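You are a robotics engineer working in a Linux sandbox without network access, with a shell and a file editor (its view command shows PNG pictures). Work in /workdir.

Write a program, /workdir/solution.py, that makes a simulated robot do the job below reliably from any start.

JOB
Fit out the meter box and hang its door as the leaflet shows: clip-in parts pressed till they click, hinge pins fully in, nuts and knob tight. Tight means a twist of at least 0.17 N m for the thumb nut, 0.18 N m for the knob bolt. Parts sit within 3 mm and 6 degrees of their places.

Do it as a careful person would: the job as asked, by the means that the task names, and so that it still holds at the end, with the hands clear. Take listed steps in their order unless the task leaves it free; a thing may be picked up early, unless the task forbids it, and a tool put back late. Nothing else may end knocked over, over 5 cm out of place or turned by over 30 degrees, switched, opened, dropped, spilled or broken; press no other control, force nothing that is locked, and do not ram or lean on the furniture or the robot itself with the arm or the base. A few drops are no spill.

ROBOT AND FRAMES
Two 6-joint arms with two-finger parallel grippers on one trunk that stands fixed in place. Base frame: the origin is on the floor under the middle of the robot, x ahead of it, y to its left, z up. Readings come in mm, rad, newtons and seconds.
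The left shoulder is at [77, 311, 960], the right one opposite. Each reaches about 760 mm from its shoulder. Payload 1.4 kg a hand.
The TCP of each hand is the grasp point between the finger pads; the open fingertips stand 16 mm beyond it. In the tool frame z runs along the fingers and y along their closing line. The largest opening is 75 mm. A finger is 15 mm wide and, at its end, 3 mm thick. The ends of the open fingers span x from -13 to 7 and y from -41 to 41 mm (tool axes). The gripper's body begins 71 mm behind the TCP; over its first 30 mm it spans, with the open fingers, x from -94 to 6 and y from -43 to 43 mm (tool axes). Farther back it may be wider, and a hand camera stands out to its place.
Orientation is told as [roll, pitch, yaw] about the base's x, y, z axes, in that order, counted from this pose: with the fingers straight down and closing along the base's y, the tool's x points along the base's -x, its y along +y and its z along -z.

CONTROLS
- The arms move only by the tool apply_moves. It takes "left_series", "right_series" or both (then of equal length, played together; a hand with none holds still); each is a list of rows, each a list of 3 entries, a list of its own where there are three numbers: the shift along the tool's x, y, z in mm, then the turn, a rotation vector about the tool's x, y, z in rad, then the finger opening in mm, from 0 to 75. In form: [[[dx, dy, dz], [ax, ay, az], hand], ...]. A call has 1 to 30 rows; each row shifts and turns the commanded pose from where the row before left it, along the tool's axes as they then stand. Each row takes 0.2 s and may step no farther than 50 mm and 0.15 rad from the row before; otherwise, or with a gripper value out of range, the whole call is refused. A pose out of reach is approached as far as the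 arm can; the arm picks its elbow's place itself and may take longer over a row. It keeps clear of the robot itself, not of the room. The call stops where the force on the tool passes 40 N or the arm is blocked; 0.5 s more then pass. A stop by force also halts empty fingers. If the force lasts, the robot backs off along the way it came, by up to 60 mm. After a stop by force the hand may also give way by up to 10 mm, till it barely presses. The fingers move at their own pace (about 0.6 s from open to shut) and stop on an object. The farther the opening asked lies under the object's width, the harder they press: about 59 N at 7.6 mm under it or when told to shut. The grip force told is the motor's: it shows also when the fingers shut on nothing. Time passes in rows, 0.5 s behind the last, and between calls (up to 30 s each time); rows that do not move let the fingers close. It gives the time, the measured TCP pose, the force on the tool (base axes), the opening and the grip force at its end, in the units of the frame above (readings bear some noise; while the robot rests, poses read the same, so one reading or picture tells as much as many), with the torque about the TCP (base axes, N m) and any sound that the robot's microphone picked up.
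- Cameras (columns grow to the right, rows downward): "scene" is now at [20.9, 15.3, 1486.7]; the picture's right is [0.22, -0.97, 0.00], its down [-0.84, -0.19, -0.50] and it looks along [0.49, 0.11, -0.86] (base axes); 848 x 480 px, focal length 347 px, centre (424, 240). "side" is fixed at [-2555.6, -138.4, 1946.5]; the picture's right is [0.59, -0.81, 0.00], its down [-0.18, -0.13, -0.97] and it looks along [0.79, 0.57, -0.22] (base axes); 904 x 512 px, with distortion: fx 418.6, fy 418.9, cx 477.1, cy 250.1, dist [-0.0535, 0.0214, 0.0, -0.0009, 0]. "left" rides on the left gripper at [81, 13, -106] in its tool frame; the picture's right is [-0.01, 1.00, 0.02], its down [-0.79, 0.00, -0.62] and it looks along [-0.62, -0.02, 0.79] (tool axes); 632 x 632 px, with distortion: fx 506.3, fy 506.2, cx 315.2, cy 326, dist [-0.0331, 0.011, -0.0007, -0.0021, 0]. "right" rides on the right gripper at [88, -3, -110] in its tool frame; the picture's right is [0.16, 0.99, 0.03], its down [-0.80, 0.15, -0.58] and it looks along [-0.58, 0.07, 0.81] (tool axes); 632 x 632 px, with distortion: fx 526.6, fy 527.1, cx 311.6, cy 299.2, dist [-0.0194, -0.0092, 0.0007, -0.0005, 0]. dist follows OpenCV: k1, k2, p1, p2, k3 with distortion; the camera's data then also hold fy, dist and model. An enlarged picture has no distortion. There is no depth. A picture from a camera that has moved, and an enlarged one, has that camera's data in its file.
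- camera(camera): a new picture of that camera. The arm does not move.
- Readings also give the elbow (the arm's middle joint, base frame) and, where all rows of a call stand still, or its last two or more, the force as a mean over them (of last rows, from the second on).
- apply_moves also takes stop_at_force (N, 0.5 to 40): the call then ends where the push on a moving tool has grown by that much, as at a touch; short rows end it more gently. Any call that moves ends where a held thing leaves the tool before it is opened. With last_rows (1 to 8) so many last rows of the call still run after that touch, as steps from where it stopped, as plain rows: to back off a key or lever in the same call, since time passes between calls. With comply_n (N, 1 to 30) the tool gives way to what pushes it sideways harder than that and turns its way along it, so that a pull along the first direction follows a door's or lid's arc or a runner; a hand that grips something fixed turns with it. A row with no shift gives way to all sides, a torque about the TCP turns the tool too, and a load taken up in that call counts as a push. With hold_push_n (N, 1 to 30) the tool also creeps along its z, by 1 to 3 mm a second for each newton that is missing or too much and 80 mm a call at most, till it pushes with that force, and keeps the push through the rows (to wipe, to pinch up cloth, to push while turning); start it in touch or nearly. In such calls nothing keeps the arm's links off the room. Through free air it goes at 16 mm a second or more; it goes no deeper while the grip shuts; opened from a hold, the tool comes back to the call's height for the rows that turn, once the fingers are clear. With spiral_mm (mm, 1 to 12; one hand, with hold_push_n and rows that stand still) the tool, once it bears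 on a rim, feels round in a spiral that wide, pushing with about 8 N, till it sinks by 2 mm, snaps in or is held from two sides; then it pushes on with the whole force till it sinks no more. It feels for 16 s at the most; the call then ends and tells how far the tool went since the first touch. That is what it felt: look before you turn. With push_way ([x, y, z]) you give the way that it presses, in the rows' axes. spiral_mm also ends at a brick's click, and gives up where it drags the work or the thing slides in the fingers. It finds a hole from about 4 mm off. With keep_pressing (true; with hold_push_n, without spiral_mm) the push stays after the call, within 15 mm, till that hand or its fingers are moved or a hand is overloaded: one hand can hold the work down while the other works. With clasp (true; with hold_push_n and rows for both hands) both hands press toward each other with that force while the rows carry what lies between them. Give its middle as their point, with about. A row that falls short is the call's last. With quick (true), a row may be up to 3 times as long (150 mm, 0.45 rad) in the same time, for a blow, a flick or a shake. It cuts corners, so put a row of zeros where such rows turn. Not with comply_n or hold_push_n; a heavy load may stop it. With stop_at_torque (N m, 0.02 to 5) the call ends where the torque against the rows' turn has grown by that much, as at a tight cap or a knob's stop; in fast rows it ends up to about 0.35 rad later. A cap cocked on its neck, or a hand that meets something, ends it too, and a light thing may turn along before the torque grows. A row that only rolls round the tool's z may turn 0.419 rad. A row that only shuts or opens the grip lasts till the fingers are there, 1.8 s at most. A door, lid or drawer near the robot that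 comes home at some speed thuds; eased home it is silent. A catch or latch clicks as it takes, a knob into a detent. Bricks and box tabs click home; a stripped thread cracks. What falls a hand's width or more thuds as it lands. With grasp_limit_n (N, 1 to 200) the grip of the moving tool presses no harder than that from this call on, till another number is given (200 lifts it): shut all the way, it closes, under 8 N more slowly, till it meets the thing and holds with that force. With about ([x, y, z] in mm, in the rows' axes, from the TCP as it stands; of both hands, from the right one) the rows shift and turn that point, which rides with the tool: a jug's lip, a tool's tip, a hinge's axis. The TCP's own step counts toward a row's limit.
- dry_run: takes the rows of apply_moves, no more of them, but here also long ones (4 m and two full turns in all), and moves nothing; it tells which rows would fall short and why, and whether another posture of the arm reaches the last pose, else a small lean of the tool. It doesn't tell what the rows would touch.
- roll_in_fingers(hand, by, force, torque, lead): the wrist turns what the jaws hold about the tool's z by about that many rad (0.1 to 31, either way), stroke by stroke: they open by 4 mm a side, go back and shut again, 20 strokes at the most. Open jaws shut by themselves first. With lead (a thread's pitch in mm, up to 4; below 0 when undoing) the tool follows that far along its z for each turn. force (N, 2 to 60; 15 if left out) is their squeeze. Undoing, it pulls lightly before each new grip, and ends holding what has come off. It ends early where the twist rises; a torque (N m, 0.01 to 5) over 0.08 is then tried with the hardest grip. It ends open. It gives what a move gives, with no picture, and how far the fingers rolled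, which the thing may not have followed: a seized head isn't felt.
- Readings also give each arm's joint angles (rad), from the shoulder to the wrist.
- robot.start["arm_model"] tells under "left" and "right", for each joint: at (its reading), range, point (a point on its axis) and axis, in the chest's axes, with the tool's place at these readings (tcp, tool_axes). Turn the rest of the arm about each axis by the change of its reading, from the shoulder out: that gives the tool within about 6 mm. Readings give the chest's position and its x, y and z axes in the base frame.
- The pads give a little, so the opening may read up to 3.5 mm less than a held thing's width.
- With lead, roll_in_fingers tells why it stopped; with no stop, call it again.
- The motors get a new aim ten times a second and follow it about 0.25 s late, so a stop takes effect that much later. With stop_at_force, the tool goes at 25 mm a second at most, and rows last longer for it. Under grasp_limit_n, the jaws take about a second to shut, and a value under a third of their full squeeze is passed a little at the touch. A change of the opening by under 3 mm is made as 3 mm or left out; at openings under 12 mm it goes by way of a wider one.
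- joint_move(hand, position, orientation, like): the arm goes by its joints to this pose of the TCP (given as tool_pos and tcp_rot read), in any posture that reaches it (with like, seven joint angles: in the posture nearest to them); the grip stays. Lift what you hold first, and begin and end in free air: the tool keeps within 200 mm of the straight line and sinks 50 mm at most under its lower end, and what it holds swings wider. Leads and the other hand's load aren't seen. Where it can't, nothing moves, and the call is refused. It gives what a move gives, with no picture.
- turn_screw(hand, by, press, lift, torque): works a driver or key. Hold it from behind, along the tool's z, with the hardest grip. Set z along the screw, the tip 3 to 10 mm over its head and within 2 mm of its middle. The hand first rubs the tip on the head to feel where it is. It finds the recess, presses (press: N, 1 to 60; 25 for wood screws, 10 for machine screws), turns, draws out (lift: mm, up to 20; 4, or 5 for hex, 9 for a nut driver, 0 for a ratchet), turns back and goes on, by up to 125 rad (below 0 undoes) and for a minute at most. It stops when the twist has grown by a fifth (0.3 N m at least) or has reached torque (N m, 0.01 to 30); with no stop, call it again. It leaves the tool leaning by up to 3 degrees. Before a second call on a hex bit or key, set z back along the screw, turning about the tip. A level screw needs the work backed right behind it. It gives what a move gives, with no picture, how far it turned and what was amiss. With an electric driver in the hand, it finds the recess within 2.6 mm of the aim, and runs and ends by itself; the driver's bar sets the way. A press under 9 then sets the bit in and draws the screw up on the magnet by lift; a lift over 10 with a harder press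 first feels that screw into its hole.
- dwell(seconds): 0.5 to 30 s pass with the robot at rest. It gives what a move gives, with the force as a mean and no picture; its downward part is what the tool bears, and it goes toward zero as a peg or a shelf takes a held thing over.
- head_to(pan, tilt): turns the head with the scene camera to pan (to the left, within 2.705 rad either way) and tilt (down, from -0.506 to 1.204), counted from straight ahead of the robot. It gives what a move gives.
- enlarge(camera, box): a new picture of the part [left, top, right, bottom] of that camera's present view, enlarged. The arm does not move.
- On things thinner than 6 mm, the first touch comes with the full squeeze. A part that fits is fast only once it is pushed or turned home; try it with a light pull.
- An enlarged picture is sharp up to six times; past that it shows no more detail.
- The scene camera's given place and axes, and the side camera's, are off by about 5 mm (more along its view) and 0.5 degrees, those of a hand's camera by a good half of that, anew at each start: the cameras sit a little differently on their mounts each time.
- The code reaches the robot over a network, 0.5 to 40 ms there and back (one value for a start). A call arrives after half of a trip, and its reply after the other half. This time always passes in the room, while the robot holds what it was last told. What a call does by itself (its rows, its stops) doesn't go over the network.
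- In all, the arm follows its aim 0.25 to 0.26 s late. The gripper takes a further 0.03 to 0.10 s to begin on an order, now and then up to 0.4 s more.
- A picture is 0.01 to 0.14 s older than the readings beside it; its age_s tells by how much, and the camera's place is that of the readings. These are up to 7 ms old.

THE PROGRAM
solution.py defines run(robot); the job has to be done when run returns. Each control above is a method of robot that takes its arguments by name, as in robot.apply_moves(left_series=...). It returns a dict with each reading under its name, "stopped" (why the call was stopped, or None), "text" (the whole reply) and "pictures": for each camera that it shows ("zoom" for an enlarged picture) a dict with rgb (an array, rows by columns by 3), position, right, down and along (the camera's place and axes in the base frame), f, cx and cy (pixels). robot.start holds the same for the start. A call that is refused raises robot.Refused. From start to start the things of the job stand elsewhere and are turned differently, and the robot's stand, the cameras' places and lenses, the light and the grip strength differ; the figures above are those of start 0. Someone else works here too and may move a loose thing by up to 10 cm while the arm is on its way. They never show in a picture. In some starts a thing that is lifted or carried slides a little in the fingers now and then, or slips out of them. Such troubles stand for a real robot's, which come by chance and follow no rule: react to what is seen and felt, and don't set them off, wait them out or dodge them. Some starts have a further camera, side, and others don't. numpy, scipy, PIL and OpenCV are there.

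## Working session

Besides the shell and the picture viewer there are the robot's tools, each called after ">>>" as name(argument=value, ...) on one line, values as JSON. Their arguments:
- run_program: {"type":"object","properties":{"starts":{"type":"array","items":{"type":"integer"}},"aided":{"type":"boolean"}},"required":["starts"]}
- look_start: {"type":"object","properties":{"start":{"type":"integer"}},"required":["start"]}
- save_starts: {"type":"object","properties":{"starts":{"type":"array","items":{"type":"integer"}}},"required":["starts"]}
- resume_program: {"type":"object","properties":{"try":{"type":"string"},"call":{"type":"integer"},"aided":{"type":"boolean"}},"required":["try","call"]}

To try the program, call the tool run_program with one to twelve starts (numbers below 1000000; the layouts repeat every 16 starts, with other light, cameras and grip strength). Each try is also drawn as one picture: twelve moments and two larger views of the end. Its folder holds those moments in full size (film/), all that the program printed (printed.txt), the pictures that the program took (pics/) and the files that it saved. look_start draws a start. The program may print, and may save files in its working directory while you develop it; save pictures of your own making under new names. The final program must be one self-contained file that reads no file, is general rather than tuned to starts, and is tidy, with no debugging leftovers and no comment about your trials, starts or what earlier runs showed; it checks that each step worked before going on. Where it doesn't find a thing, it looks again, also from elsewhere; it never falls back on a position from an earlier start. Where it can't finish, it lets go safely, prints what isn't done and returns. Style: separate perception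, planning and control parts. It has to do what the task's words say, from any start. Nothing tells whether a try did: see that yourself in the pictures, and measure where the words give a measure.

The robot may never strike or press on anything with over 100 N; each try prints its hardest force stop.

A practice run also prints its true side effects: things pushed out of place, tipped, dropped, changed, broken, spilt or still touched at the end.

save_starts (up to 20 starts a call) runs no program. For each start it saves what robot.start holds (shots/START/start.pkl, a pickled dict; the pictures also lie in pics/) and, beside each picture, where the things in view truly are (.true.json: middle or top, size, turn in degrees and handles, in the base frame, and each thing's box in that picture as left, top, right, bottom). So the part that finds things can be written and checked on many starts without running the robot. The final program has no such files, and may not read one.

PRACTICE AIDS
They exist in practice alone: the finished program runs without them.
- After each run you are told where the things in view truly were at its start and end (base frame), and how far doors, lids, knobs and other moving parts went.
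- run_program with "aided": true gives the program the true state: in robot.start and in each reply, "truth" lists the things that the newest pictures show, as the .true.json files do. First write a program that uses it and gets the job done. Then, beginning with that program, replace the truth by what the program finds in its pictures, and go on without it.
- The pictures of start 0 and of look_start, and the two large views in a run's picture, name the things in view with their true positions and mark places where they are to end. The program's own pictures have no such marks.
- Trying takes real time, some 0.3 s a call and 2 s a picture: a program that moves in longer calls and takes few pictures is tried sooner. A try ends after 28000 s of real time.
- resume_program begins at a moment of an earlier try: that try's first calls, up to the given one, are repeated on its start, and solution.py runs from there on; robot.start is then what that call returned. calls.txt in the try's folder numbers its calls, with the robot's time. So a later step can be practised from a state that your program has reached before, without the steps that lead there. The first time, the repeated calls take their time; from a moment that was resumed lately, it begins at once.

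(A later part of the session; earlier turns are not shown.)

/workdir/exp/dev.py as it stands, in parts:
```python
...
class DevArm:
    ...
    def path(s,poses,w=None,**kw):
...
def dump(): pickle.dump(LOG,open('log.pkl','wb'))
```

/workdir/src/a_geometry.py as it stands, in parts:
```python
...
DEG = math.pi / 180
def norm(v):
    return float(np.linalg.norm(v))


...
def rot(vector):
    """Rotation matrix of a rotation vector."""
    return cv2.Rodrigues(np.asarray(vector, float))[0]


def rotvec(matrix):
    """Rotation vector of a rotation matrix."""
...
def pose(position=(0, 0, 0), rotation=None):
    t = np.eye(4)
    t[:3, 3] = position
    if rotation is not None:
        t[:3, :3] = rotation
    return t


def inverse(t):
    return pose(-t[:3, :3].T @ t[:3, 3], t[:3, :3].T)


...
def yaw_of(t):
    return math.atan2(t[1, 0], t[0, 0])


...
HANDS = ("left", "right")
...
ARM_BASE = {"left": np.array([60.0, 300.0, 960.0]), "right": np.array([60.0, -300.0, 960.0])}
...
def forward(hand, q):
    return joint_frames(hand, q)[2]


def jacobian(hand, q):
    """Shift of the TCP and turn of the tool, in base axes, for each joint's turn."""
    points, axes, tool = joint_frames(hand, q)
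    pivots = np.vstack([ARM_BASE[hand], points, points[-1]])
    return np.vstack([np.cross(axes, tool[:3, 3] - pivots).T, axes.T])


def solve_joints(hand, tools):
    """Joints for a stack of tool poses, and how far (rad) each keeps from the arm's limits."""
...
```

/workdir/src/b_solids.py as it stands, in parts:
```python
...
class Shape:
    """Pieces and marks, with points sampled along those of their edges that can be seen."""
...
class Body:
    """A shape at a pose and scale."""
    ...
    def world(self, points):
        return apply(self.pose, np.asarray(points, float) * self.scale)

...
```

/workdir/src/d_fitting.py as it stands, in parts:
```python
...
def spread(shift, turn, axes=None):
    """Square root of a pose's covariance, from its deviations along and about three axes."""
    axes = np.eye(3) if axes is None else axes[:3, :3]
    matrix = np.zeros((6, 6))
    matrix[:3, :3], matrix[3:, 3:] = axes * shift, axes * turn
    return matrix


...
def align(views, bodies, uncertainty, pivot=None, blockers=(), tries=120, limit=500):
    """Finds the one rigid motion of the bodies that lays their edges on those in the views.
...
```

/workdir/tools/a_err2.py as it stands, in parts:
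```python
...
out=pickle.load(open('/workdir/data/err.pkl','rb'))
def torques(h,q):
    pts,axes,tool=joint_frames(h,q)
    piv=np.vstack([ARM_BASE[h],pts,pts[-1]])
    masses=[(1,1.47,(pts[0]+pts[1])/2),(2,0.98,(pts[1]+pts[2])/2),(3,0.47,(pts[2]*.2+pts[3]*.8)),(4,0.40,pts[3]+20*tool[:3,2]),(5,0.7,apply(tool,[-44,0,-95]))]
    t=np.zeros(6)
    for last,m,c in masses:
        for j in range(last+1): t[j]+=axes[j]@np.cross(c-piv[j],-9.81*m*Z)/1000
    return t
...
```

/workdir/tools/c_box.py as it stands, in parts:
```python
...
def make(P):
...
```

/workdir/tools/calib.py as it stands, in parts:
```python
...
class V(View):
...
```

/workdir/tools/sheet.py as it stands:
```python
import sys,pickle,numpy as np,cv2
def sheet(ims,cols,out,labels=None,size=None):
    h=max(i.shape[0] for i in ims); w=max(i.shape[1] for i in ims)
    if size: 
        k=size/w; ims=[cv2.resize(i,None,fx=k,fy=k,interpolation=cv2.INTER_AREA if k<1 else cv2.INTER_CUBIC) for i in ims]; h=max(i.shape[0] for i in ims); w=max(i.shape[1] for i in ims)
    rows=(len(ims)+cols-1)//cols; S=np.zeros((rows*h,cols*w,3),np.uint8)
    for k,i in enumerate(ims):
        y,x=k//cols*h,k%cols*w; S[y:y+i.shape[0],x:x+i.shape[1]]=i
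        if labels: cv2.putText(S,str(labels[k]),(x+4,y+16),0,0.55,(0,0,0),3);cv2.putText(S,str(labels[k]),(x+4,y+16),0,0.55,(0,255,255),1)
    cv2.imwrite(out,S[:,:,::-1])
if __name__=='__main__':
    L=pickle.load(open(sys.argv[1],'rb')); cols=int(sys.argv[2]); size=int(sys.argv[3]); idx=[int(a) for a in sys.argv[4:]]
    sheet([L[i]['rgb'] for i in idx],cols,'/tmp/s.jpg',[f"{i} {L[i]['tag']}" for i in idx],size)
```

View /tmp/s.jpg

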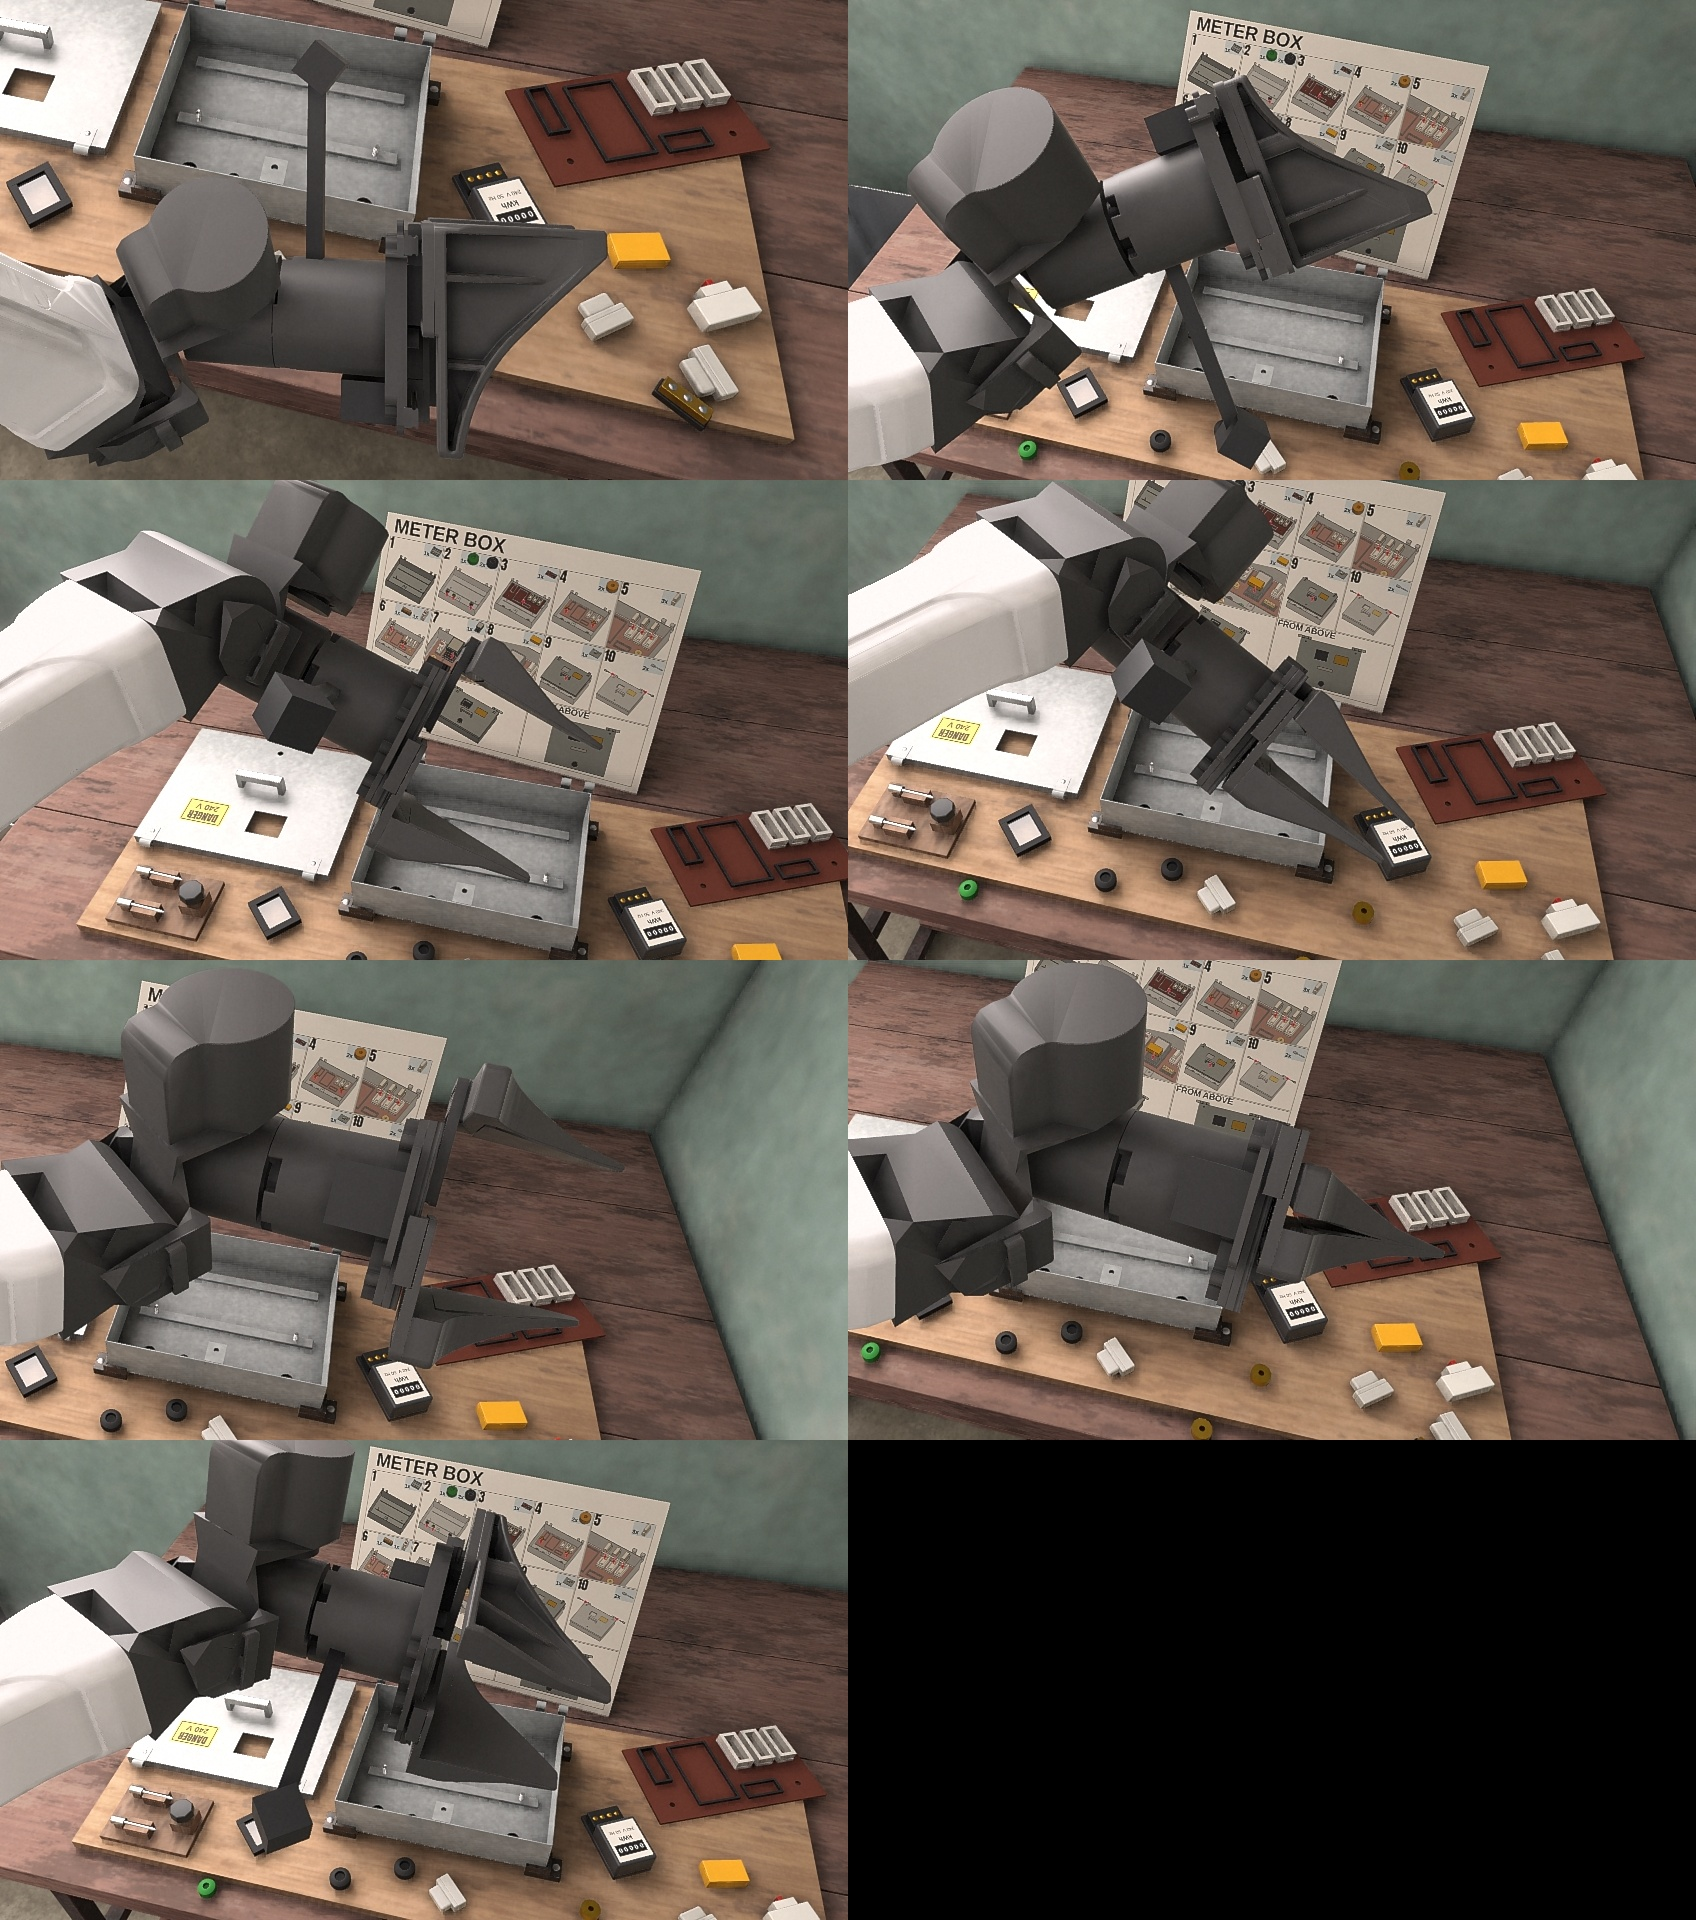

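>>> save_starts(starts=[16,21,32,37])

```text
shots/16: start.pkl, pics/000_scene.true.json, pics/000_right.true.json, pics/000_left.true.json, pics/000_side.true.json
shots/21: start.pkl, pics/000_scene.true.json, pics/000_right.true.json, pics/000_left.true.json
shots/32: start.pkl, pics/000_scene.true.json, pics/000_right.true.json, pics/000_left.true.json
shots/37: start.pkl, pics/000_scene.true.json, pics/000_right.true.json, pics/000_left.true.json, pics/000_side.true.json
```

```bash
cd /workdir && export OMP_NUM_THREADS=1 && cat > tools/a_boxes.py <<'EOF'
from calib import *
from c_box import make
P,_=pickle.load(open('/workdir/data/boxfit5.pkl','rb')); sh=Shape(make(P),4)
res={}
for n in range(16):
    D=pickle.load(open(f'/workdir/data/scene{n}.pkl','rb'))
    if n==0: print(type(D), D.keys() if isinstance(D,dict) else [(type(d),list(d.keys())) for d in D[:1]])
    pics=D; truth=pics[0]['truth']; door=[t for t in truth if t['name']=='case door'][0]; s=max(door['size'])/260
    z=door['centre'][2]-20*s
    vs=[V(p) for p in pics]; best=None
    for yaw in (-100,-95,-90,-85,-80):
      for dx in (-20,20):
        T0=pose(np.array([door['centre'][0]+dx,door['centre'][1],z])+rot(Z*yaw*DEG)@[290,0,0],rot(Z*yaw*DEG)); f=align(vs[:1],[Body(sh,T0,s)],spread([15,15,2],[.01,.01,.05]),tries=300)
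        if best is None or f.score>best[0]: best=(f.score,f.motion@T0)
    T=best[1]; f=align(vs[1:],[Body(sh,T,s)],spread(3,.01)); T=f.motion@T
    res[n]=(T,s,z); B=Body(sh,T,s)
    def far(p): p=B.world(p); return '%d/%d'%tuple(norm((p-ARM_BASE[h])[:2]) for h in HANDS)
    def far2(p): return '%d/%d'%tuple(norm((np.array(p)-ARM_BASE[h])[:2]) for h in HANDS)
    fb=[t for t in truth if t['name']=='fuse board'][0]
    print(n,'%.2f'%f.score,T[:3,3].round(),round(z),round(yaw_of(T)/DEG),'fuse',far([40,60,0]),'switch',far([-90,60,0]),'nutL',far([-88,-10,0]),'nutR',far([88,-10,0]),'pinL',far([-140,107,0]),'pinR',far([140,107,0]),'door',far2(door['centre']),'fb',far2(fb['centre']),fb['yaw'])
pickle.dump(res,open('/workdir/data/boxes.pkl','wb'))
EOF
cd tools && python a_boxes.py
```

```text
<class 'list'> [(<class 'dict'>, ['position', 'right', 'down', 'along', 'f', 'cx', 'cy', 'age_s', 'rgb', 'cam', 'tag', 'truth', 'zoom', 'arms'])]
0 0.46 [569.  80. 762.] 757 -89 fuse 624/662 switch 581/735 nutL 515/682 nutR 586/579 pinL 617/802 pinR 711/661 door 540/858 fb 831/615 -65.0
1 0.53 [615. -94. 754.] 749 -97 fuse 751/629 switch 699/687 nutL 635/629 nutR 716/548 pinL 729/752 pinR 840/644 door 617/795 fb 919/605 86.0
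2 0.60 [558. 112. 760.] 755 -87 fuse 604/674 switch 562/750 nutL 494/696 nutR 564/588 pinL 601/818 pinR 692/671 door 518/866 fb 747/589 -89.0
3 0.41 [662. 118. 755.] 746 -93 fuse 695/757 switch 673/834 nutL 604/781 nutR 645/673 pinL 716/901 pinR 770/750 door 652/961 fb 779/657 90.0
4 0.62 [631. -34. 762.] 761 -91 fuse 734/670 switch 678/727 nutL 612/665 nutR 701/586 pinL 708/795 pinR 830/689 door 604/842 fb 962/683 104.0
5 0.61 [633. 112. 760.] 756 -85 fuse 676/741 switch 632/807 nutL 562/747 nutR 635/655 pinL 670/876 pinR 766/749 door 582/910 fb 832/713 -96.0
6 0.61 [653.  45. 766.] 762 -90 fuse 714/720 switch 671/781 nutL 606/724 nutR 675/639 pinL 705/846 pinR 799/728 door 621/891 fb 960/721 148.0
7 0.58 [597. -20. 758.] 750 -94 fuse 694/638 switch 645/701 nutL 581/645 nutR 660/557 pinL 676/766 pinR 782/646 door 589/814 fb 843/567 88.0
8 0.24 [607. 199. 750.] 747 -90 fuse 624/761 switch 608/848 nutL 536/796 nutR 569/674 pinL 657/918 pinR 700/746 door 595/973 fb 817/605 -131.0
9 0.61 [557. 147. 757.] 747 -89 fuse 588/690 switch 558/771 nutL 490/721 nutR 544/607 pinL 599/838 pinR 670/680 door 539/891 fb 723/599 82.0
10 0.59 [661.  77. 752.] 750 -86 fuse 709/745 switch 665/803 nutL 601/745 nutR 672/665 pinL 698/867 pinR 795/756 door 616/914 fb 850/701 84.0
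11 0.58 [589. 182. 769.] 760 -83 fuse 611/743 switch 578/816 nutL 510/762 nutR 567/659 pinL 618/883 pinR 694/741 door 540/918 fb 729/659 86.0
12 0.54 [601. 177. 766.] 759 -86 fuse 622/747 switch 593/821 nutL 526/768 nutR 577/665 pinL 634/887 pinR 701/742 door 580/938 fb 750/668 95.0
13 0.59 [643. 142. 765.] 754 -92 fuse 672/756 switch 649/835 nutL 580/782 nutR 621/671 pinL 694/903 pinR 749/748 door 627/954 fb 828/681 81.0
14 0.37 [688. -45. 750.] 748 -92 fuse 790/720 switch 739/775 nutL 671/711 nutR 752/635 pinL 772/843 pinR 883/740 door 643/872 fb 956/655 -85.0
15 0.50 [602.  69. 768.] 758 -91 fuse 663/685 switch 622/761 nutL 551/704 nutR 620/597 pinL 662/832 pinR 753/686 door 591/889 fb 929/647 -54.0
```

```bash
cd /workdir && python - <<'EOF'
import json
for n in (0,16,32,5,21,37):
    t=json.load(open(f'shots/{n}/pics/000_scene.true.json'))
    if n==0: print(str(t)[:600])
    L=t if isinstance(t,list) else [v for v in t.values() if isinstance(v,list)][0]
    print(n,[(x['name'][:6],x.get('centre'),x.get('yaw'),x.get('tilt')) for x in L if x['name'] in('case door','fuse board','electric meter','main switch')],[max(x['size']) for x in L if x['name']=='case door'])
EOF
```

```text
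{'time_s': 0.0, 'things': [{'name': 'fuse board', 'centre': [674.0, -261.0, 766.0], 'size': [227.0, 116.0, 18.0], 'yaw': -65.0, 'tilt': 0, 'foot_top_z': [757.0, 775.0], 'box': [531, 168, 599, 216]}, {'name': 'case door', 'centre': [596.0, 370.0, 777.0], 'size': [256.0, 210.0, 40.0], 'yaw': 91.0, 'tilt': 0, 'foot_top_z': [757.0, 797.0], 'box': [282, 134, 397, 207]}, {'name': 'hinge pin', 'centre': [406.0, 432.0, 778.0], 'size': [10.0, 10.0, 58.0], 'yaw': 88.0, 'tilt': 90, 'foot_top_z': [773.0, 783.0], 'box': [278, 216, 301, 223]}, {'name': 'hinge pin', 'centre': [451.0, 433.0, 778.0], 'size': [
0 [('fuse b', [674.0, -261.0, 766.0], -65.0, 0), ('case d', [596.0, 370.0, 777.0], 91.0, 0), ('main s', [485.0, -316.0, 766.0], -151.0, 90), ('electr', [533.0, -130.0, 773.0], 119.0, 0)] [256.0]
16 [('fuse b', [674.0, -261.0, 766.0], -65.0, 0), ('case d', [596.0, 370.0, 777.0], 91.0, 0), ('main s', [485.0, -316.0, 766.0], -151.0, 90), ('electr', [533.0, -130.0, 773.0], 119.0, 0)] [256.0]
32 [('fuse b', [674.0, -261.0, 766.0], -65.0, 0), ('case d', [596.0, 370.0, 777.0], 91.0, 0), ('main s', [485.0, -316.0, 766.0], -151.0, 90), ('electr', [533.0, -130.0, 773.0], 119.0, 0)] [256.0]
5 [('fuse b', [758.0, -153.0, 766.0], -96.0, 0), ('case d', [632.0, 409.0, 777.0], -88.0, 0), ('main s', [624.0, -275.0, 776.0], 2.0, 0), ('electr', [607.0, -92.0, 773.0], 61.0, 0)] [268.0]
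21 [('fuse b', [758.0, -153.0, 766.0], -96.0, 0), ('case d', [632.0, 409.0, 777.0], -88.0, 0), ('main s', [624.0, -275.0, 776.0], 2.0, 0), ('electr', [607.0, -92.0, 773.0], 61.0, 0)] [268.0]
37 [('fuse b', [758.0, -153.0, 766.0], -96.0, 0), ('case d', [632.0, 410.0, 777.0], -88.0, 0), ('main s', [624.0, -275.0, 776.0], 2.0, 0), ('electr', [607.0, -92.0, 773.0], 61.0, 0)] [268.0]
```

```bash
cd /workdir && export OMP_NUM_THREADS=1 && cat > /tmp/k.py <<'EOF'
import sys; sys.path.insert(0,'/workdir/tools')
from a_err2 import *
L=pickle.load(open('/workdir/data/e3.pkl','rb'))
h='right'
R=[r for r in L if r.get('h')==h]
for r in R:
    r['qc']=solve_joints(h,r['cmd'])[0]; r['qr']=solve_joints(h,r['read'])[0]; J=jacobian(h,r['qr']); r['tau']=-(J[:3].T@np.array(r['F'])/1000+J[3:].T@np.array(r['M']))
S=[r for r in R if r['tag'] in('press','lift')]
for r in S[::3]: print((r['qc']-r['qr'])/DEG,r['tau'],r['tau'][1:4]/(r['qc']-r['qr'])[1:4])
print()
S=[r for r in R if r['tag'] in('ramp',)]
q0=S[0]['qc']
for r in S[41:]: print((r['qc']-q0)/DEG,(r['qr']-q0)/DEG, r['read'][:3,3]-r['cmd'][:3,3])
S=[r for r in L if r.get('h')=='left' and r['tag'] in ('up','jm','hold','press')]
for r in [S[0]]+S[-4:]: print(r['tag'],r['text'].split('clock')[0])
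EOF
python /tmp/k.py; grep -n joint_move runs/009_start0/calls.txt | cut -c1-400
```

```text
[ 0.12  0.69  0.42 -2.24  0.43  0.  ] [ 0.26  3.25  2.7   1.21 -0.16 -0.04] [271.76 365.75 -30.99]
[ 0.05  1.59  1.11 -3.84  0.42  0.05] [ 0.12  4.3   2.54  0.36 -0.09  0.01] [154.97 130.87  -5.33]
[ 0.04  2.52  1.73 -5.36  0.54  0.04] [-0.16  5.81  2.96 -0.07 -0.06 -0.05] [131.91  98.02   0.8 ]
[ 0.08  3.62  2.17 -6.78  0.51  0.02] [-0.16  7.24  3.78 -0.03 -0.06 -0.07] [114.56  99.96   0.22]
[ 0.06  5.05  1.93 -7.85  0.48 -0.06] [-0.21  8.07  3.84 -0.45 -0.03 -0.04] [ 91.64 114.31   3.26]
[-0.04  6.26  2.13 -9.21  0.46 -0.16] [ 0.08  9.1   4.08 -0.81 -0.12 -0.04] [ 83.31 109.81   5.06]
[  0.05   7.4    2.42 -10.65   0.46  -0.06] [-0.29 11.17  4.91 -1.13 -0.04 -0.02] [ 86.44 116.27   6.08]
[  0.     8.72   2.42 -11.99   0.35  -0.17] [-0.58 11.01  4.25 -1.78 -0.04 -0.07] [ 72.31 100.73   8.48]
[  0.05   9.05   2.19 -12.1    0.35  -0.12] [-0.38 11.97  4.34 -2.26 -0.11  0.01] [ 75.79 113.33  10.7 ]
[-0.02  7.16  2.07 -9.97  0.32 -0.14] [-0.43 10.84  4.93 -0.87 -0.02 -0.07] [ 86.74 136.6    5.  ]
[ 0.01  5.65  0.92 -7.32  0.32 -0.16] [-1.1   8.58  3.6  -1.06  0.18 -0.05] [ 86.98 222.89   8.31]
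[-0.09  4.27 -0.23 -4.67  0.29 -0.2 ] [-0.59  6.    2.72 -0.5   0.07 -0.01] [  80.52 -669.04    6.13]
[-0.13  2.99 -1.53 -2.09  0.29 -0.14] [-0.26  3.43  1.87  0.08  0.03 -0.03] [ 65.74 -69.82  -2.21]
[-0.03  1.34 -1.57 -0.29  0.26 -0.03] [-0.23 -0.68 -1.54 -1.44  0.07  0.05] [-28.94  56.29 280.86]

[0. 0. 0. 0. 0. 0.] [-0.33 -0.09 -0.1   0.26 -0.58 -0.5 ] [ 0.  -1.2  1.2]
[ 0.25  0.25  0.25 -0.25 -0.25  0.25] [-0.1  -0.03 -0.09  0.18 -0.69 -0.38] [ 0.89 -1.44  3.47]
[ 0.5  0.5  0.5 -0.5 -0.5  0.5] [ 0.15  0.29 -0.12  0.11 -0.71 -0.13] [ 1.6  -1.86  4.13]
[ 0.75  0.75  0.75 -0.75 -0.75  0.75] [ 0.28  0.28  0.5  -0.45 -0.83 -0.06] [ 2.15 -3.07  4.29]
[ 1.  1.  1. -1. -1.  1.] [ 0.54  0.44  0.77 -0.65 -0.74  0.25] [ 2.43 -3.95  4.84]
[ 1.25  1.25  1.25 -1.25 -1.25  1.25] [ 0.94  0.49  1.78 -1.25 -0.79  0.65] [ 0.54 -4.21  3.17]
[ 1.5  1.5  1.5 -1.5 -1.5  1.5] [ 1.02  0.71  1.96 -1.45 -1.09  0.62] [ 1.28 -5.25  3.7 ]
[ 1.75  1.75  1.75 -1.75 -1.75  1.75] [ 1.16  1.23  2.17 -1.64 -1.49  0.76] [ 1.05 -5.78  2.12]
[ 2.  2.  2. -2. -2.  2.] [ 1.58  1.26  2.17 -1.85 -1.49  1.07] [ 2.14 -4.67  4.43]
[ 2.25  2.25  2.25 -2.25 -2.25  2.25] [ 1.82  1.42  2.57 -2.11 -1.82  1.59] [ 1.57 -4.55  4.53]
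[ 2.5  2.5  2.5 -2.5 -2.5  2.5] [ 2.1   1.57  2.73 -2.45 -1.84  1.99] [ 2.63 -4.41  5.33]
[ 2.25  2.25  2.25 -2.25 -2.25  2.25] [ 1.83  1.58  2.95 -2.44 -1.86  1.89] [ 0.67 -4.55  1.83]
[ 2.  2.  2. -2. -2.  2.] [ 1.89  1.63  2.51 -2.04 -1.75  2.01] [-0.86 -2.07  0.63]
[ 1.75  1.75  1.75 -1.75 -1.75  1.75] [ 1.76  1.62  2.18 -1.86 -1.72  1.64] [-1.25 -0.78 -0.68]
[ 1.5  1.5  1.5 -1.5 -1.5  1.5] [ 1.67  1.54  2.33 -1.75 -1.73  1.38] [-3.62  0.15 -3.3 ]
[ 1.25  1.25  1.25 -1.25 -1.25  1.25] [ 1.52  1.63  1.96 -1.33 -1.51  1.35] [-4.66  0.79 -5.03]
[ 1.  1.  1. -1. -1.  1.] [ 1.15  1.53  1.29 -0.78 -1.41  0.92] [-3.87  0.55 -4.36]
[ 0.75  0.75  0.75 -0.75 -0.75  0.75] [ 0.99  1.5   0.99 -0.59 -1.22  0.76] [-4.05  1.43 -5.71]
[ 0.5  0.5  0.5 -0.5 -0.5  0.5] [ 0.7   1.68  0.77 -0.3  -1.01  0.53] [-4.9   0.94 -8.67]
[ 0.25  0.25  0.25 -0.25 -0.25  0.25] [ 0.6   1.42  0.73 -0.32 -0.69  0.43] [-5.11  1.86 -9.63]
[0. 0. 0. 0. 0. 0.] [ 0.16  1.43  0.24  0.29 -0.68  0.05] [ -5.4   1.  -10.2]
[-0.25 -0.25 -0.25  0.25  0.25 -0.25] [-0.08  1.37 -0.35  0.68 -0.43 -0.08] [ -4.65   1.46 -10.18]
[-0.5 -0.5 -0.5  0.5  0.5 -0.5] [-0.2   1.04 -0.42  0.88  0.06 -0.48] [ -5.18   1.44 -10.37]
[-0.75 -0.75 -0.75  0.75  0.75 -0.75] [-0.4   0.39 -0.94  0.99  0.49 -0.62] [-2.87  2.44 -6.86]
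[-1. -1. -1.  1.  1. -1.] [-0.59  0.34 -0.91  1.23  0.47 -0.76] [-4.73  2.96 -9.26]
[-1.25 -1.25 -1.25  1.25  1.25 -1.25] [-0.88 -0.07 -0.88  1.23  0.79 -1.11] [-4.45  2.49 -9.37]
[-1.5 -1.5 -1.5  1.5  1.5 -1.5] [-1.41 -0.07 -1.08  1.49  0.96 -1.63] [ -4.15   0.55 -11.29]
[-1.75 -1.75 -1.75  1.75  1.75 -1.75] [-1.6  -0.24 -1.23  1.76  1.19 -1.71] [ -4.91   0.92 -12.21]
[-2. -2. -2.  2.  2. -2.] [-1.83 -0.38 -2.1   2.31  1.38 -1.94] [ -3.64   1.8  -10.54]
[-2.25 -2.25 -2.25  2.25  2.25 -2.25] [-2.11 -0.54 -2.37  2.7   1.62 -2.11] [ -4.03   1.51 -10.98]
[-2.5 -2.5 -2.5  2.5  2.5 -2.5] [-2.22 -0.71 -2.92  3.14  1.91 -2.22] [ -3.89   2.63 -10.32]
[-2.25 -2.25 -2.25  2.25  2.25 -2.25] [-2.17 -0.74 -2.85  2.88  1.93 -2.16] [-2.03  0.91 -7.68]
[-2. -2. -2.  2.  2. -2.] [-2.1  -0.84 -2.42  2.65  1.81 -2.21] [-1.84 -1.1  -5.94]
[-1.75 -1.75 -1.75  1.75  1.75 -1.75] [-1.89 -0.86 -2.33  2.64  1.8  -2.12] [-1.41 -2.18 -3.31]
[-1.5 -1.5 -1.5  1.5  1.5 -1.5] [-1.85 -0.97 -1.83  1.96  1.65 -2.08] [ 0.35 -3.55 -2.09]
[-1.25 -1.25 -1.25  1.25  1.25 -1.25] [-1.64 -0.74 -1.74  1.98  1.63 -1.86] [ 0.35 -4.61 -1.17]
[-1. -1. -1.  1.  1. -1.] [-1.31 -0.64 -1.63  1.79  1.63 -1.53] [ 0.97 -4.44  0.44]
[-0.75 -0.75 -0.75  0.75  0.75 -0.75] [-1.07 -0.68 -1.38  1.58  1.52 -1.24] [ 1.33 -4.76  2.44]
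[-0.5 -0.5 -0.5  0.5  0.5 -0.5] [-0.87 -0.75 -0.44  0.84  0.88 -1.15] [ 0.42 -4.46  1.73]
[-0.25 -0.25 -0.25  0.25  0.25 -0.25] [-0.47 -0.66 -0.34  0.66  0.83 -0.87] [ 0.85 -3.74  3.42]
[0. 0. 0. 0. 0. 0.] [-0.18 -0.64 -0.19  0.48  0.66 -0.69] [ 1.3 -3.5  5.4]
press 
hold 
hold 
up 
jm 
210:210 221.8 s joint_move
390:390 418.3 s joint_move
```

```bash
cd /workdir && export OMP_NUM_THREADS=1
python tools/sheet.py data/views5.pkl 4 480 148 150 209 45 47 49 96 81 83 85 87 89
```

```text
(no output)
```

View /tmp/s.jpg

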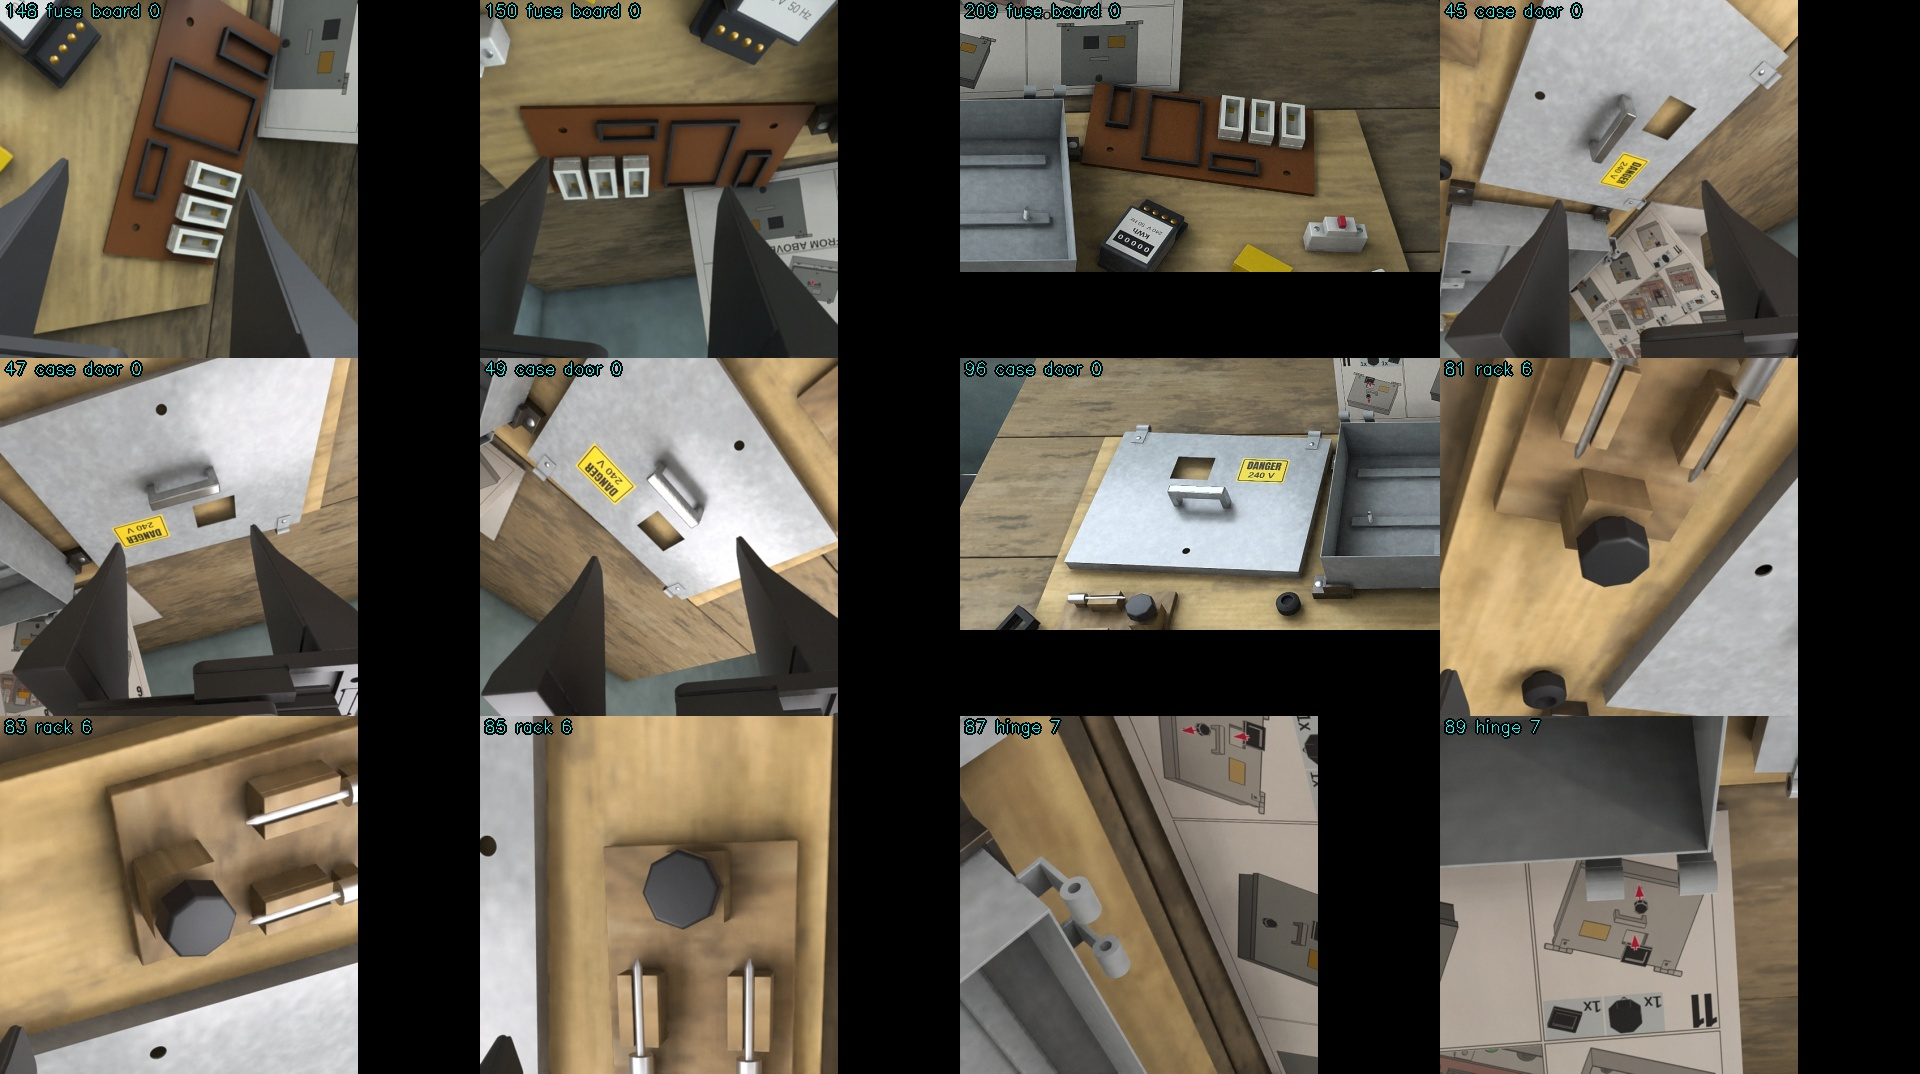

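```bash
cd /workdir && export OMP_NUM_THREADS=1 && python tools/sheet.py data/views5.pkl 6 320 164 166 168 170 174 178 182 184 186 188 190 192 194 196 198 200 202 204 63 65 158 160 69 73 && cp /tmp/s.jpg /tmp/s1.jpg && python - <<'EOF'
import pickle
L=pickle.load(open('/workdir/data/views0.pkl','rb'))
print([(i,p['tag']) for i,p in enumerate(L) if p['zoom'] and p['cam']!='scene'])
EOF
```

```text
[(45, 'case door 0'), (47, 'case door 0'), (49, 'case door 0'), (51, 'hinge pin 1'), (53, 'hinge pin 1'), (55, 'hinge pin 1'), (57, 'hinge pin 2'), (59, 'hinge pin 2'), (61, 'hinge pin 2'), (63, 'cable grommet 3'), (65, 'cable grommet 3'), (67, 'cable grommet 3'), (69, 'cable grommet 4'), (71, 'cable grommet 4'), (73, 'cable grommet 4'), (75, 'earth grommet 5'), (77, 'earth grommet 5'), (79, 'earth grommet 5'), (81, 'fuse carrier 6'), (83, 'fuse carrier 6'), (85, 'fuse carrier 6'), (87, 'rack 7'), (89, 'rack 7'), (91, 'rack 7'), (93, 'hinge 8'), (95, 'hinge 8'), (97, 'hinge 8'), (99, 'holes 9'), (101, 'holes 9'), (155, 'fuse board 0'), (157, 'fuse board 0'), (159, 'fuse board 0'), (161, 'thumb nut 1'), (163, 'thumb nut 1'), (165, 'thumb nut 1'), (167, 'thumb nut 2'), (169, 'thumb nut 2'), (171, 'thumb nut 2'), (173, 'fuse carrier 3'), (175, 'fuse carrier 3'), (177, 'fuse carrier 3'), (179, 'fuse carrier 4'), (181, 'fuse carrier 4'), (183, 'fuse carrier 4'), (185, 'neutral link 5'), (187, 'neutral link 5'), (189, 'neutral link 5'), (191, 'main switch 6'), (193, 'main switch 6'), (195, 'main switch 6'), (197, 'electric meter 7'), (199, 'electric meter 7'), (201, 'electric meter 7'), (203, 'terminal cover 8'), (205, 'terminal cover 8'), (207, 'terminal cover 8'), (209, 'hinge 9'), (211, 'hinge 9'), (213, 'hinge 9')]
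```

View /tmp/s1.jpg

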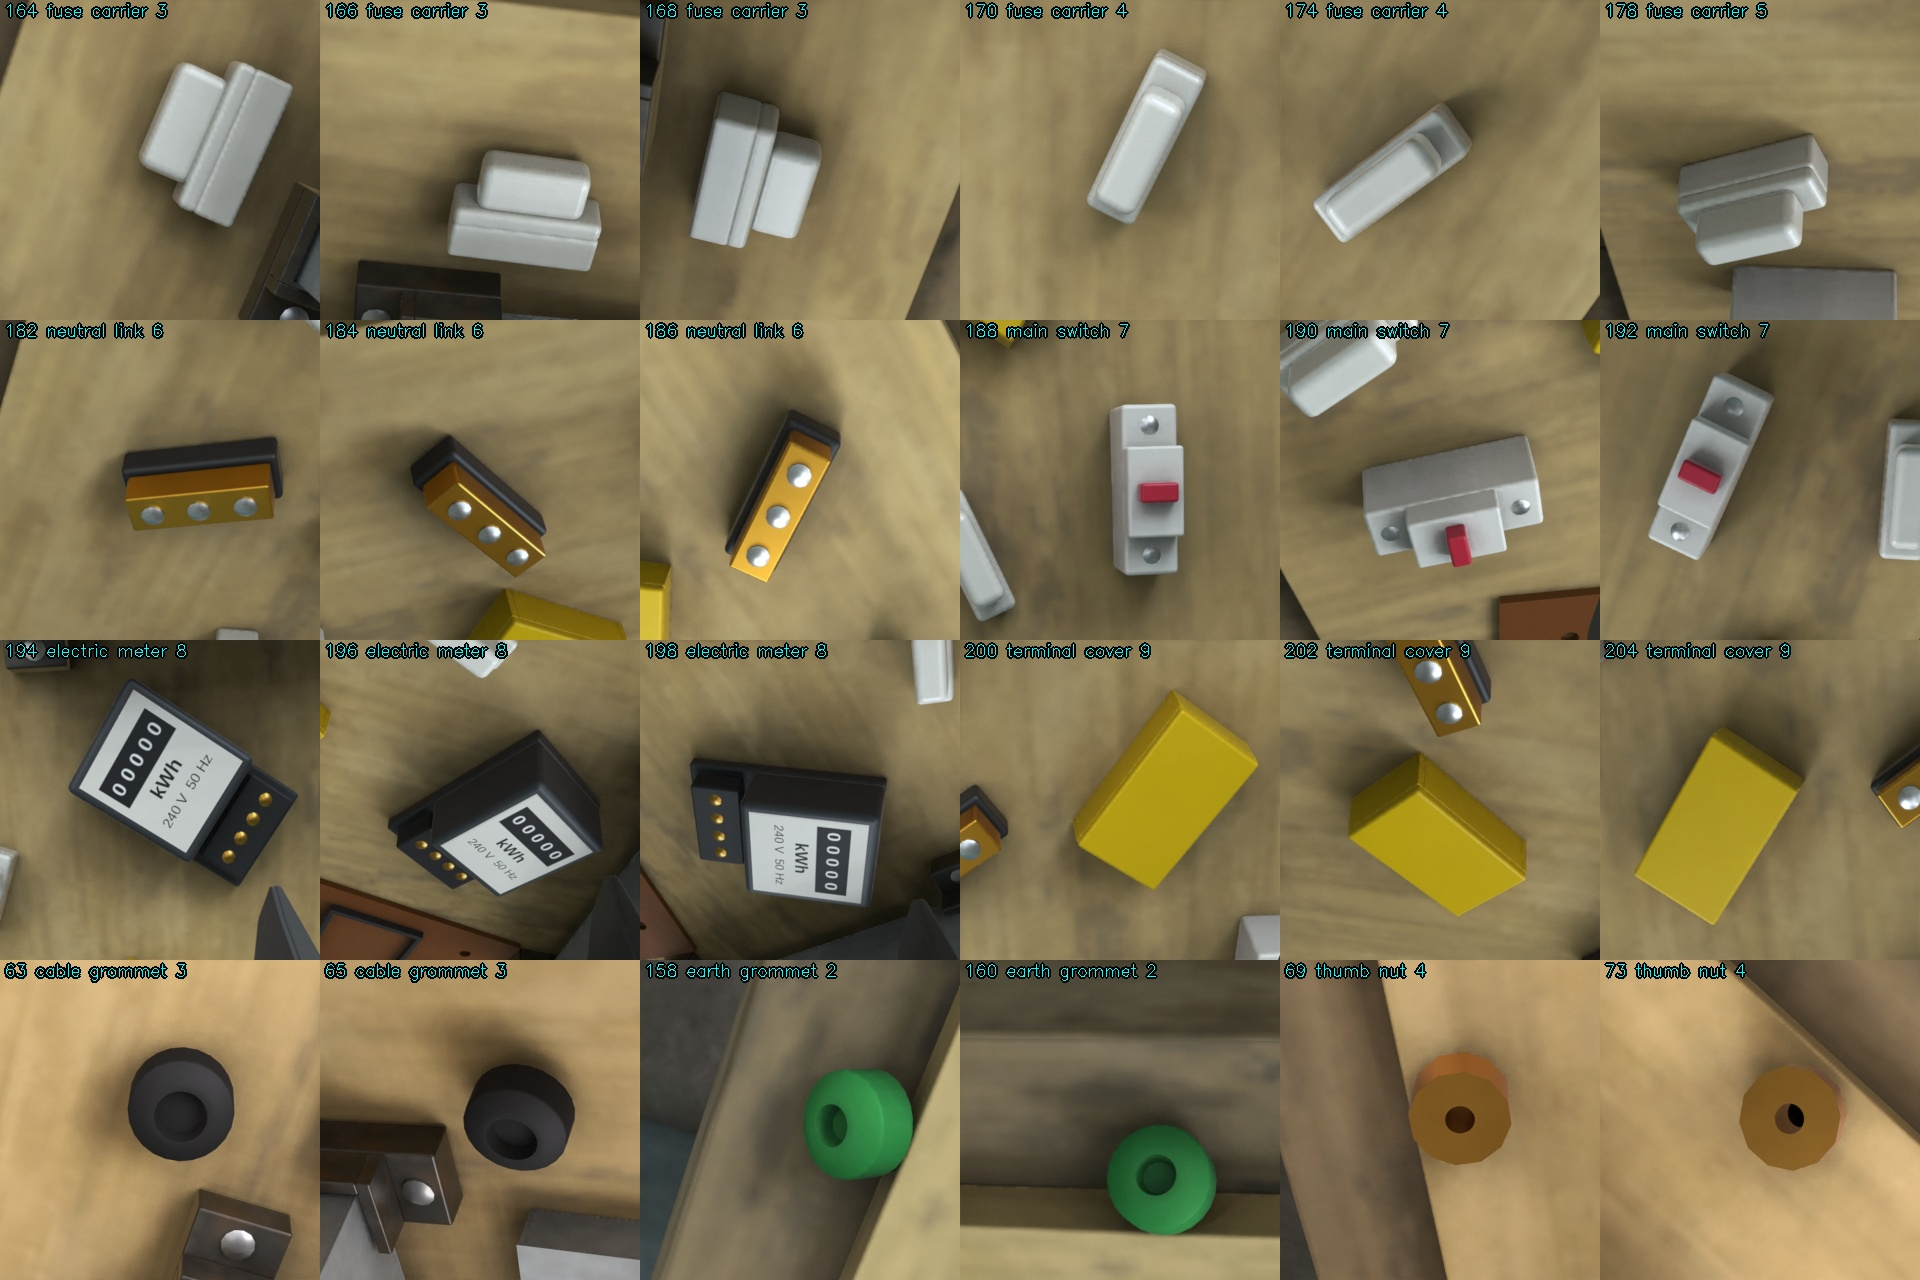

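```bash
cd /workdir && export OMP_NUM_THREADS=1 && cat > tools/a_cal.py <<'EOF'
"""offsets for views0/views5 with one box pose for both arms -> data/cal.pkl"""
from a_err2 import *
def play(r): return np.clip((r['qc']-r['q'])/(np.array([.3,1.0,.7,.5,.5,.5])*DEG),-1,1)
if __name__=='__main__':
  cal={}
  for n in (5,0):
    T,rec=out[n]
    for r in rec:
        r['q']=solve_joints(r['h'],r['read'])[0]; r['qc']=solve_joints(r['h'],r['cmd'])[0]; r['mount']=inverse(r['read'])@r['cam']; r['tau']=torques(r['h'],r['q']); r['play']=play(r)
    for use_k in (1e-6,.02):
        def res(x,full=False):
            B=pose(T[:3,3]+x[:3],rot(Z*(yaw_of(T)+x[3]))); sc=1+x[4]; b=x[5:11]; k=x[11:17]; e=[]
            for r in rec:
                y=x[17:29] if r['h']=='left' else x[29:]
                bc=r['box_in_cam'].copy(); bc[:3,3]*=sc
                true=B@inverse(bc)@inverse(r['mount']@pose(y[6:9],rot(y[9:]))); model=forward(r['h'],r['q']+y[:6]+k*r['tau']+b*r['play'])
                e.append(np.r_[true[:3,3]-model[:3,3],150*rotvec(true[:3,:3]@model[:3,:3].T)])
            if full: return np.array(e),B
            return np.r_[np.ravel(e),x/np.r_[[15]*3,.02,.005,[.005]*6,[use_k]*6,([.05]*6+[3]*3+[.005]*3)*2]]
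        x=least_squares(res,np.zeros(41),loss='soft_l1',x_scale='jac',max_nfev=12).x; e,B=res(x,True)
        print(n,'box',B[:3,3],yaw_of(B)/DEG,'sc',x[4],'play',x[5:11]/DEG,'k',x[11:17]/DEG,'rms',e.std(0))
        for y in (x[17:29],x[29:]): print('   off',y[:6]/DEG,'mount',y[6:9],y[9:]/DEG)
        if use_k<1e-3: cal[n]=(B,x)
  pickle.dump(cal,open('/workdir/data/cal.pkl','wb'))
EOF
cd tools && time python a_cal.py
```

```text
5 box [618.76 110.82 763.26] -84.74276182531095 sc -0.0009120020412485327 play [-0.19 -0.11 -0.06 -0.04 -0.06 -0.09] k [ 0.  0. -0. -0. -0.  0.] rms [0.42 0.5  0.94 0.36 0.32 0.26]
   off [ 0.62  0.55  0.54 -0.22  1.8   0.01] mount [-1.7   0.51 -0.67] [-0.33 -0.1   0.04]
   off [-1.73  0.98  0.27  1.92 -1.96  1.42] mount [-1.57  0.54  4.94] [0.32 0.08 0.27]
5 box [618.06 109.03 765.42] -84.93902408173358 sc -0.002180684706934925 play [-0.19 -0.12 -0.08 -0.06 -0.07 -0.08] k [ 0.    0.03 -0.06  0.15 -0.23  0.  ] rms [0.36 0.51 0.88 0.35 0.27 0.26]
   off [ 0.42  0.11  0.72 -0.13  1.78  0.07] mount [-1.76  0.98 -0.49] [-0.25 -0.07 -0.  ]
   off [-1.81  0.69  0.06  2.46 -2.    1.65] mount [-1.58  0.1   4.14] [0.14 0.07 0.09]
0 box [560.62  66.14 769.73] -90.16105198402134 sc -0.0003189017724685994 play [-0.18 -0.05 -0.02  0.06 -0.03 -0.08] k [ 0.  0. -0. -0.  0. -0.] rms [0.69 1.2  0.95 0.28 0.39 0.59]
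   off [-1.11  0.18 -0.01  0.78 -0.3   2.73] mount [-2.75 -1.36  0.18] [0.02 0.17 0.26]
   off [-1.1   1.58 -2.04  5.14  0.32 -4.31] mount [-1.04 -1.74  1.71] [ 0.11 -0.05 -0.04]
0 box [560.74  66.72 769.38] -90.11875748465197 sc -0.0001065338268535004 play [-0.18 -0.05 -0.02  0.06  0.   -0.07] k [ 0.   -0.01 -0.24  0.08  0.35  0.  ] rms [0.68 1.18 0.92 0.28 0.38 0.58]
   off [-1.05  0.21  1.41  0.71 -0.31  2.73] mount [-2.71 -1.54  0.31] [-0.    0.17  0.26]
   off [-1.07  1.7  -0.65  5.07  0.32 -4.29] mount [-1.12 -1.67  2.06] [ 0.08 -0.04 -0.07]
real	0m12.531s
user	0m12.482s
sys	0m0.036s
```

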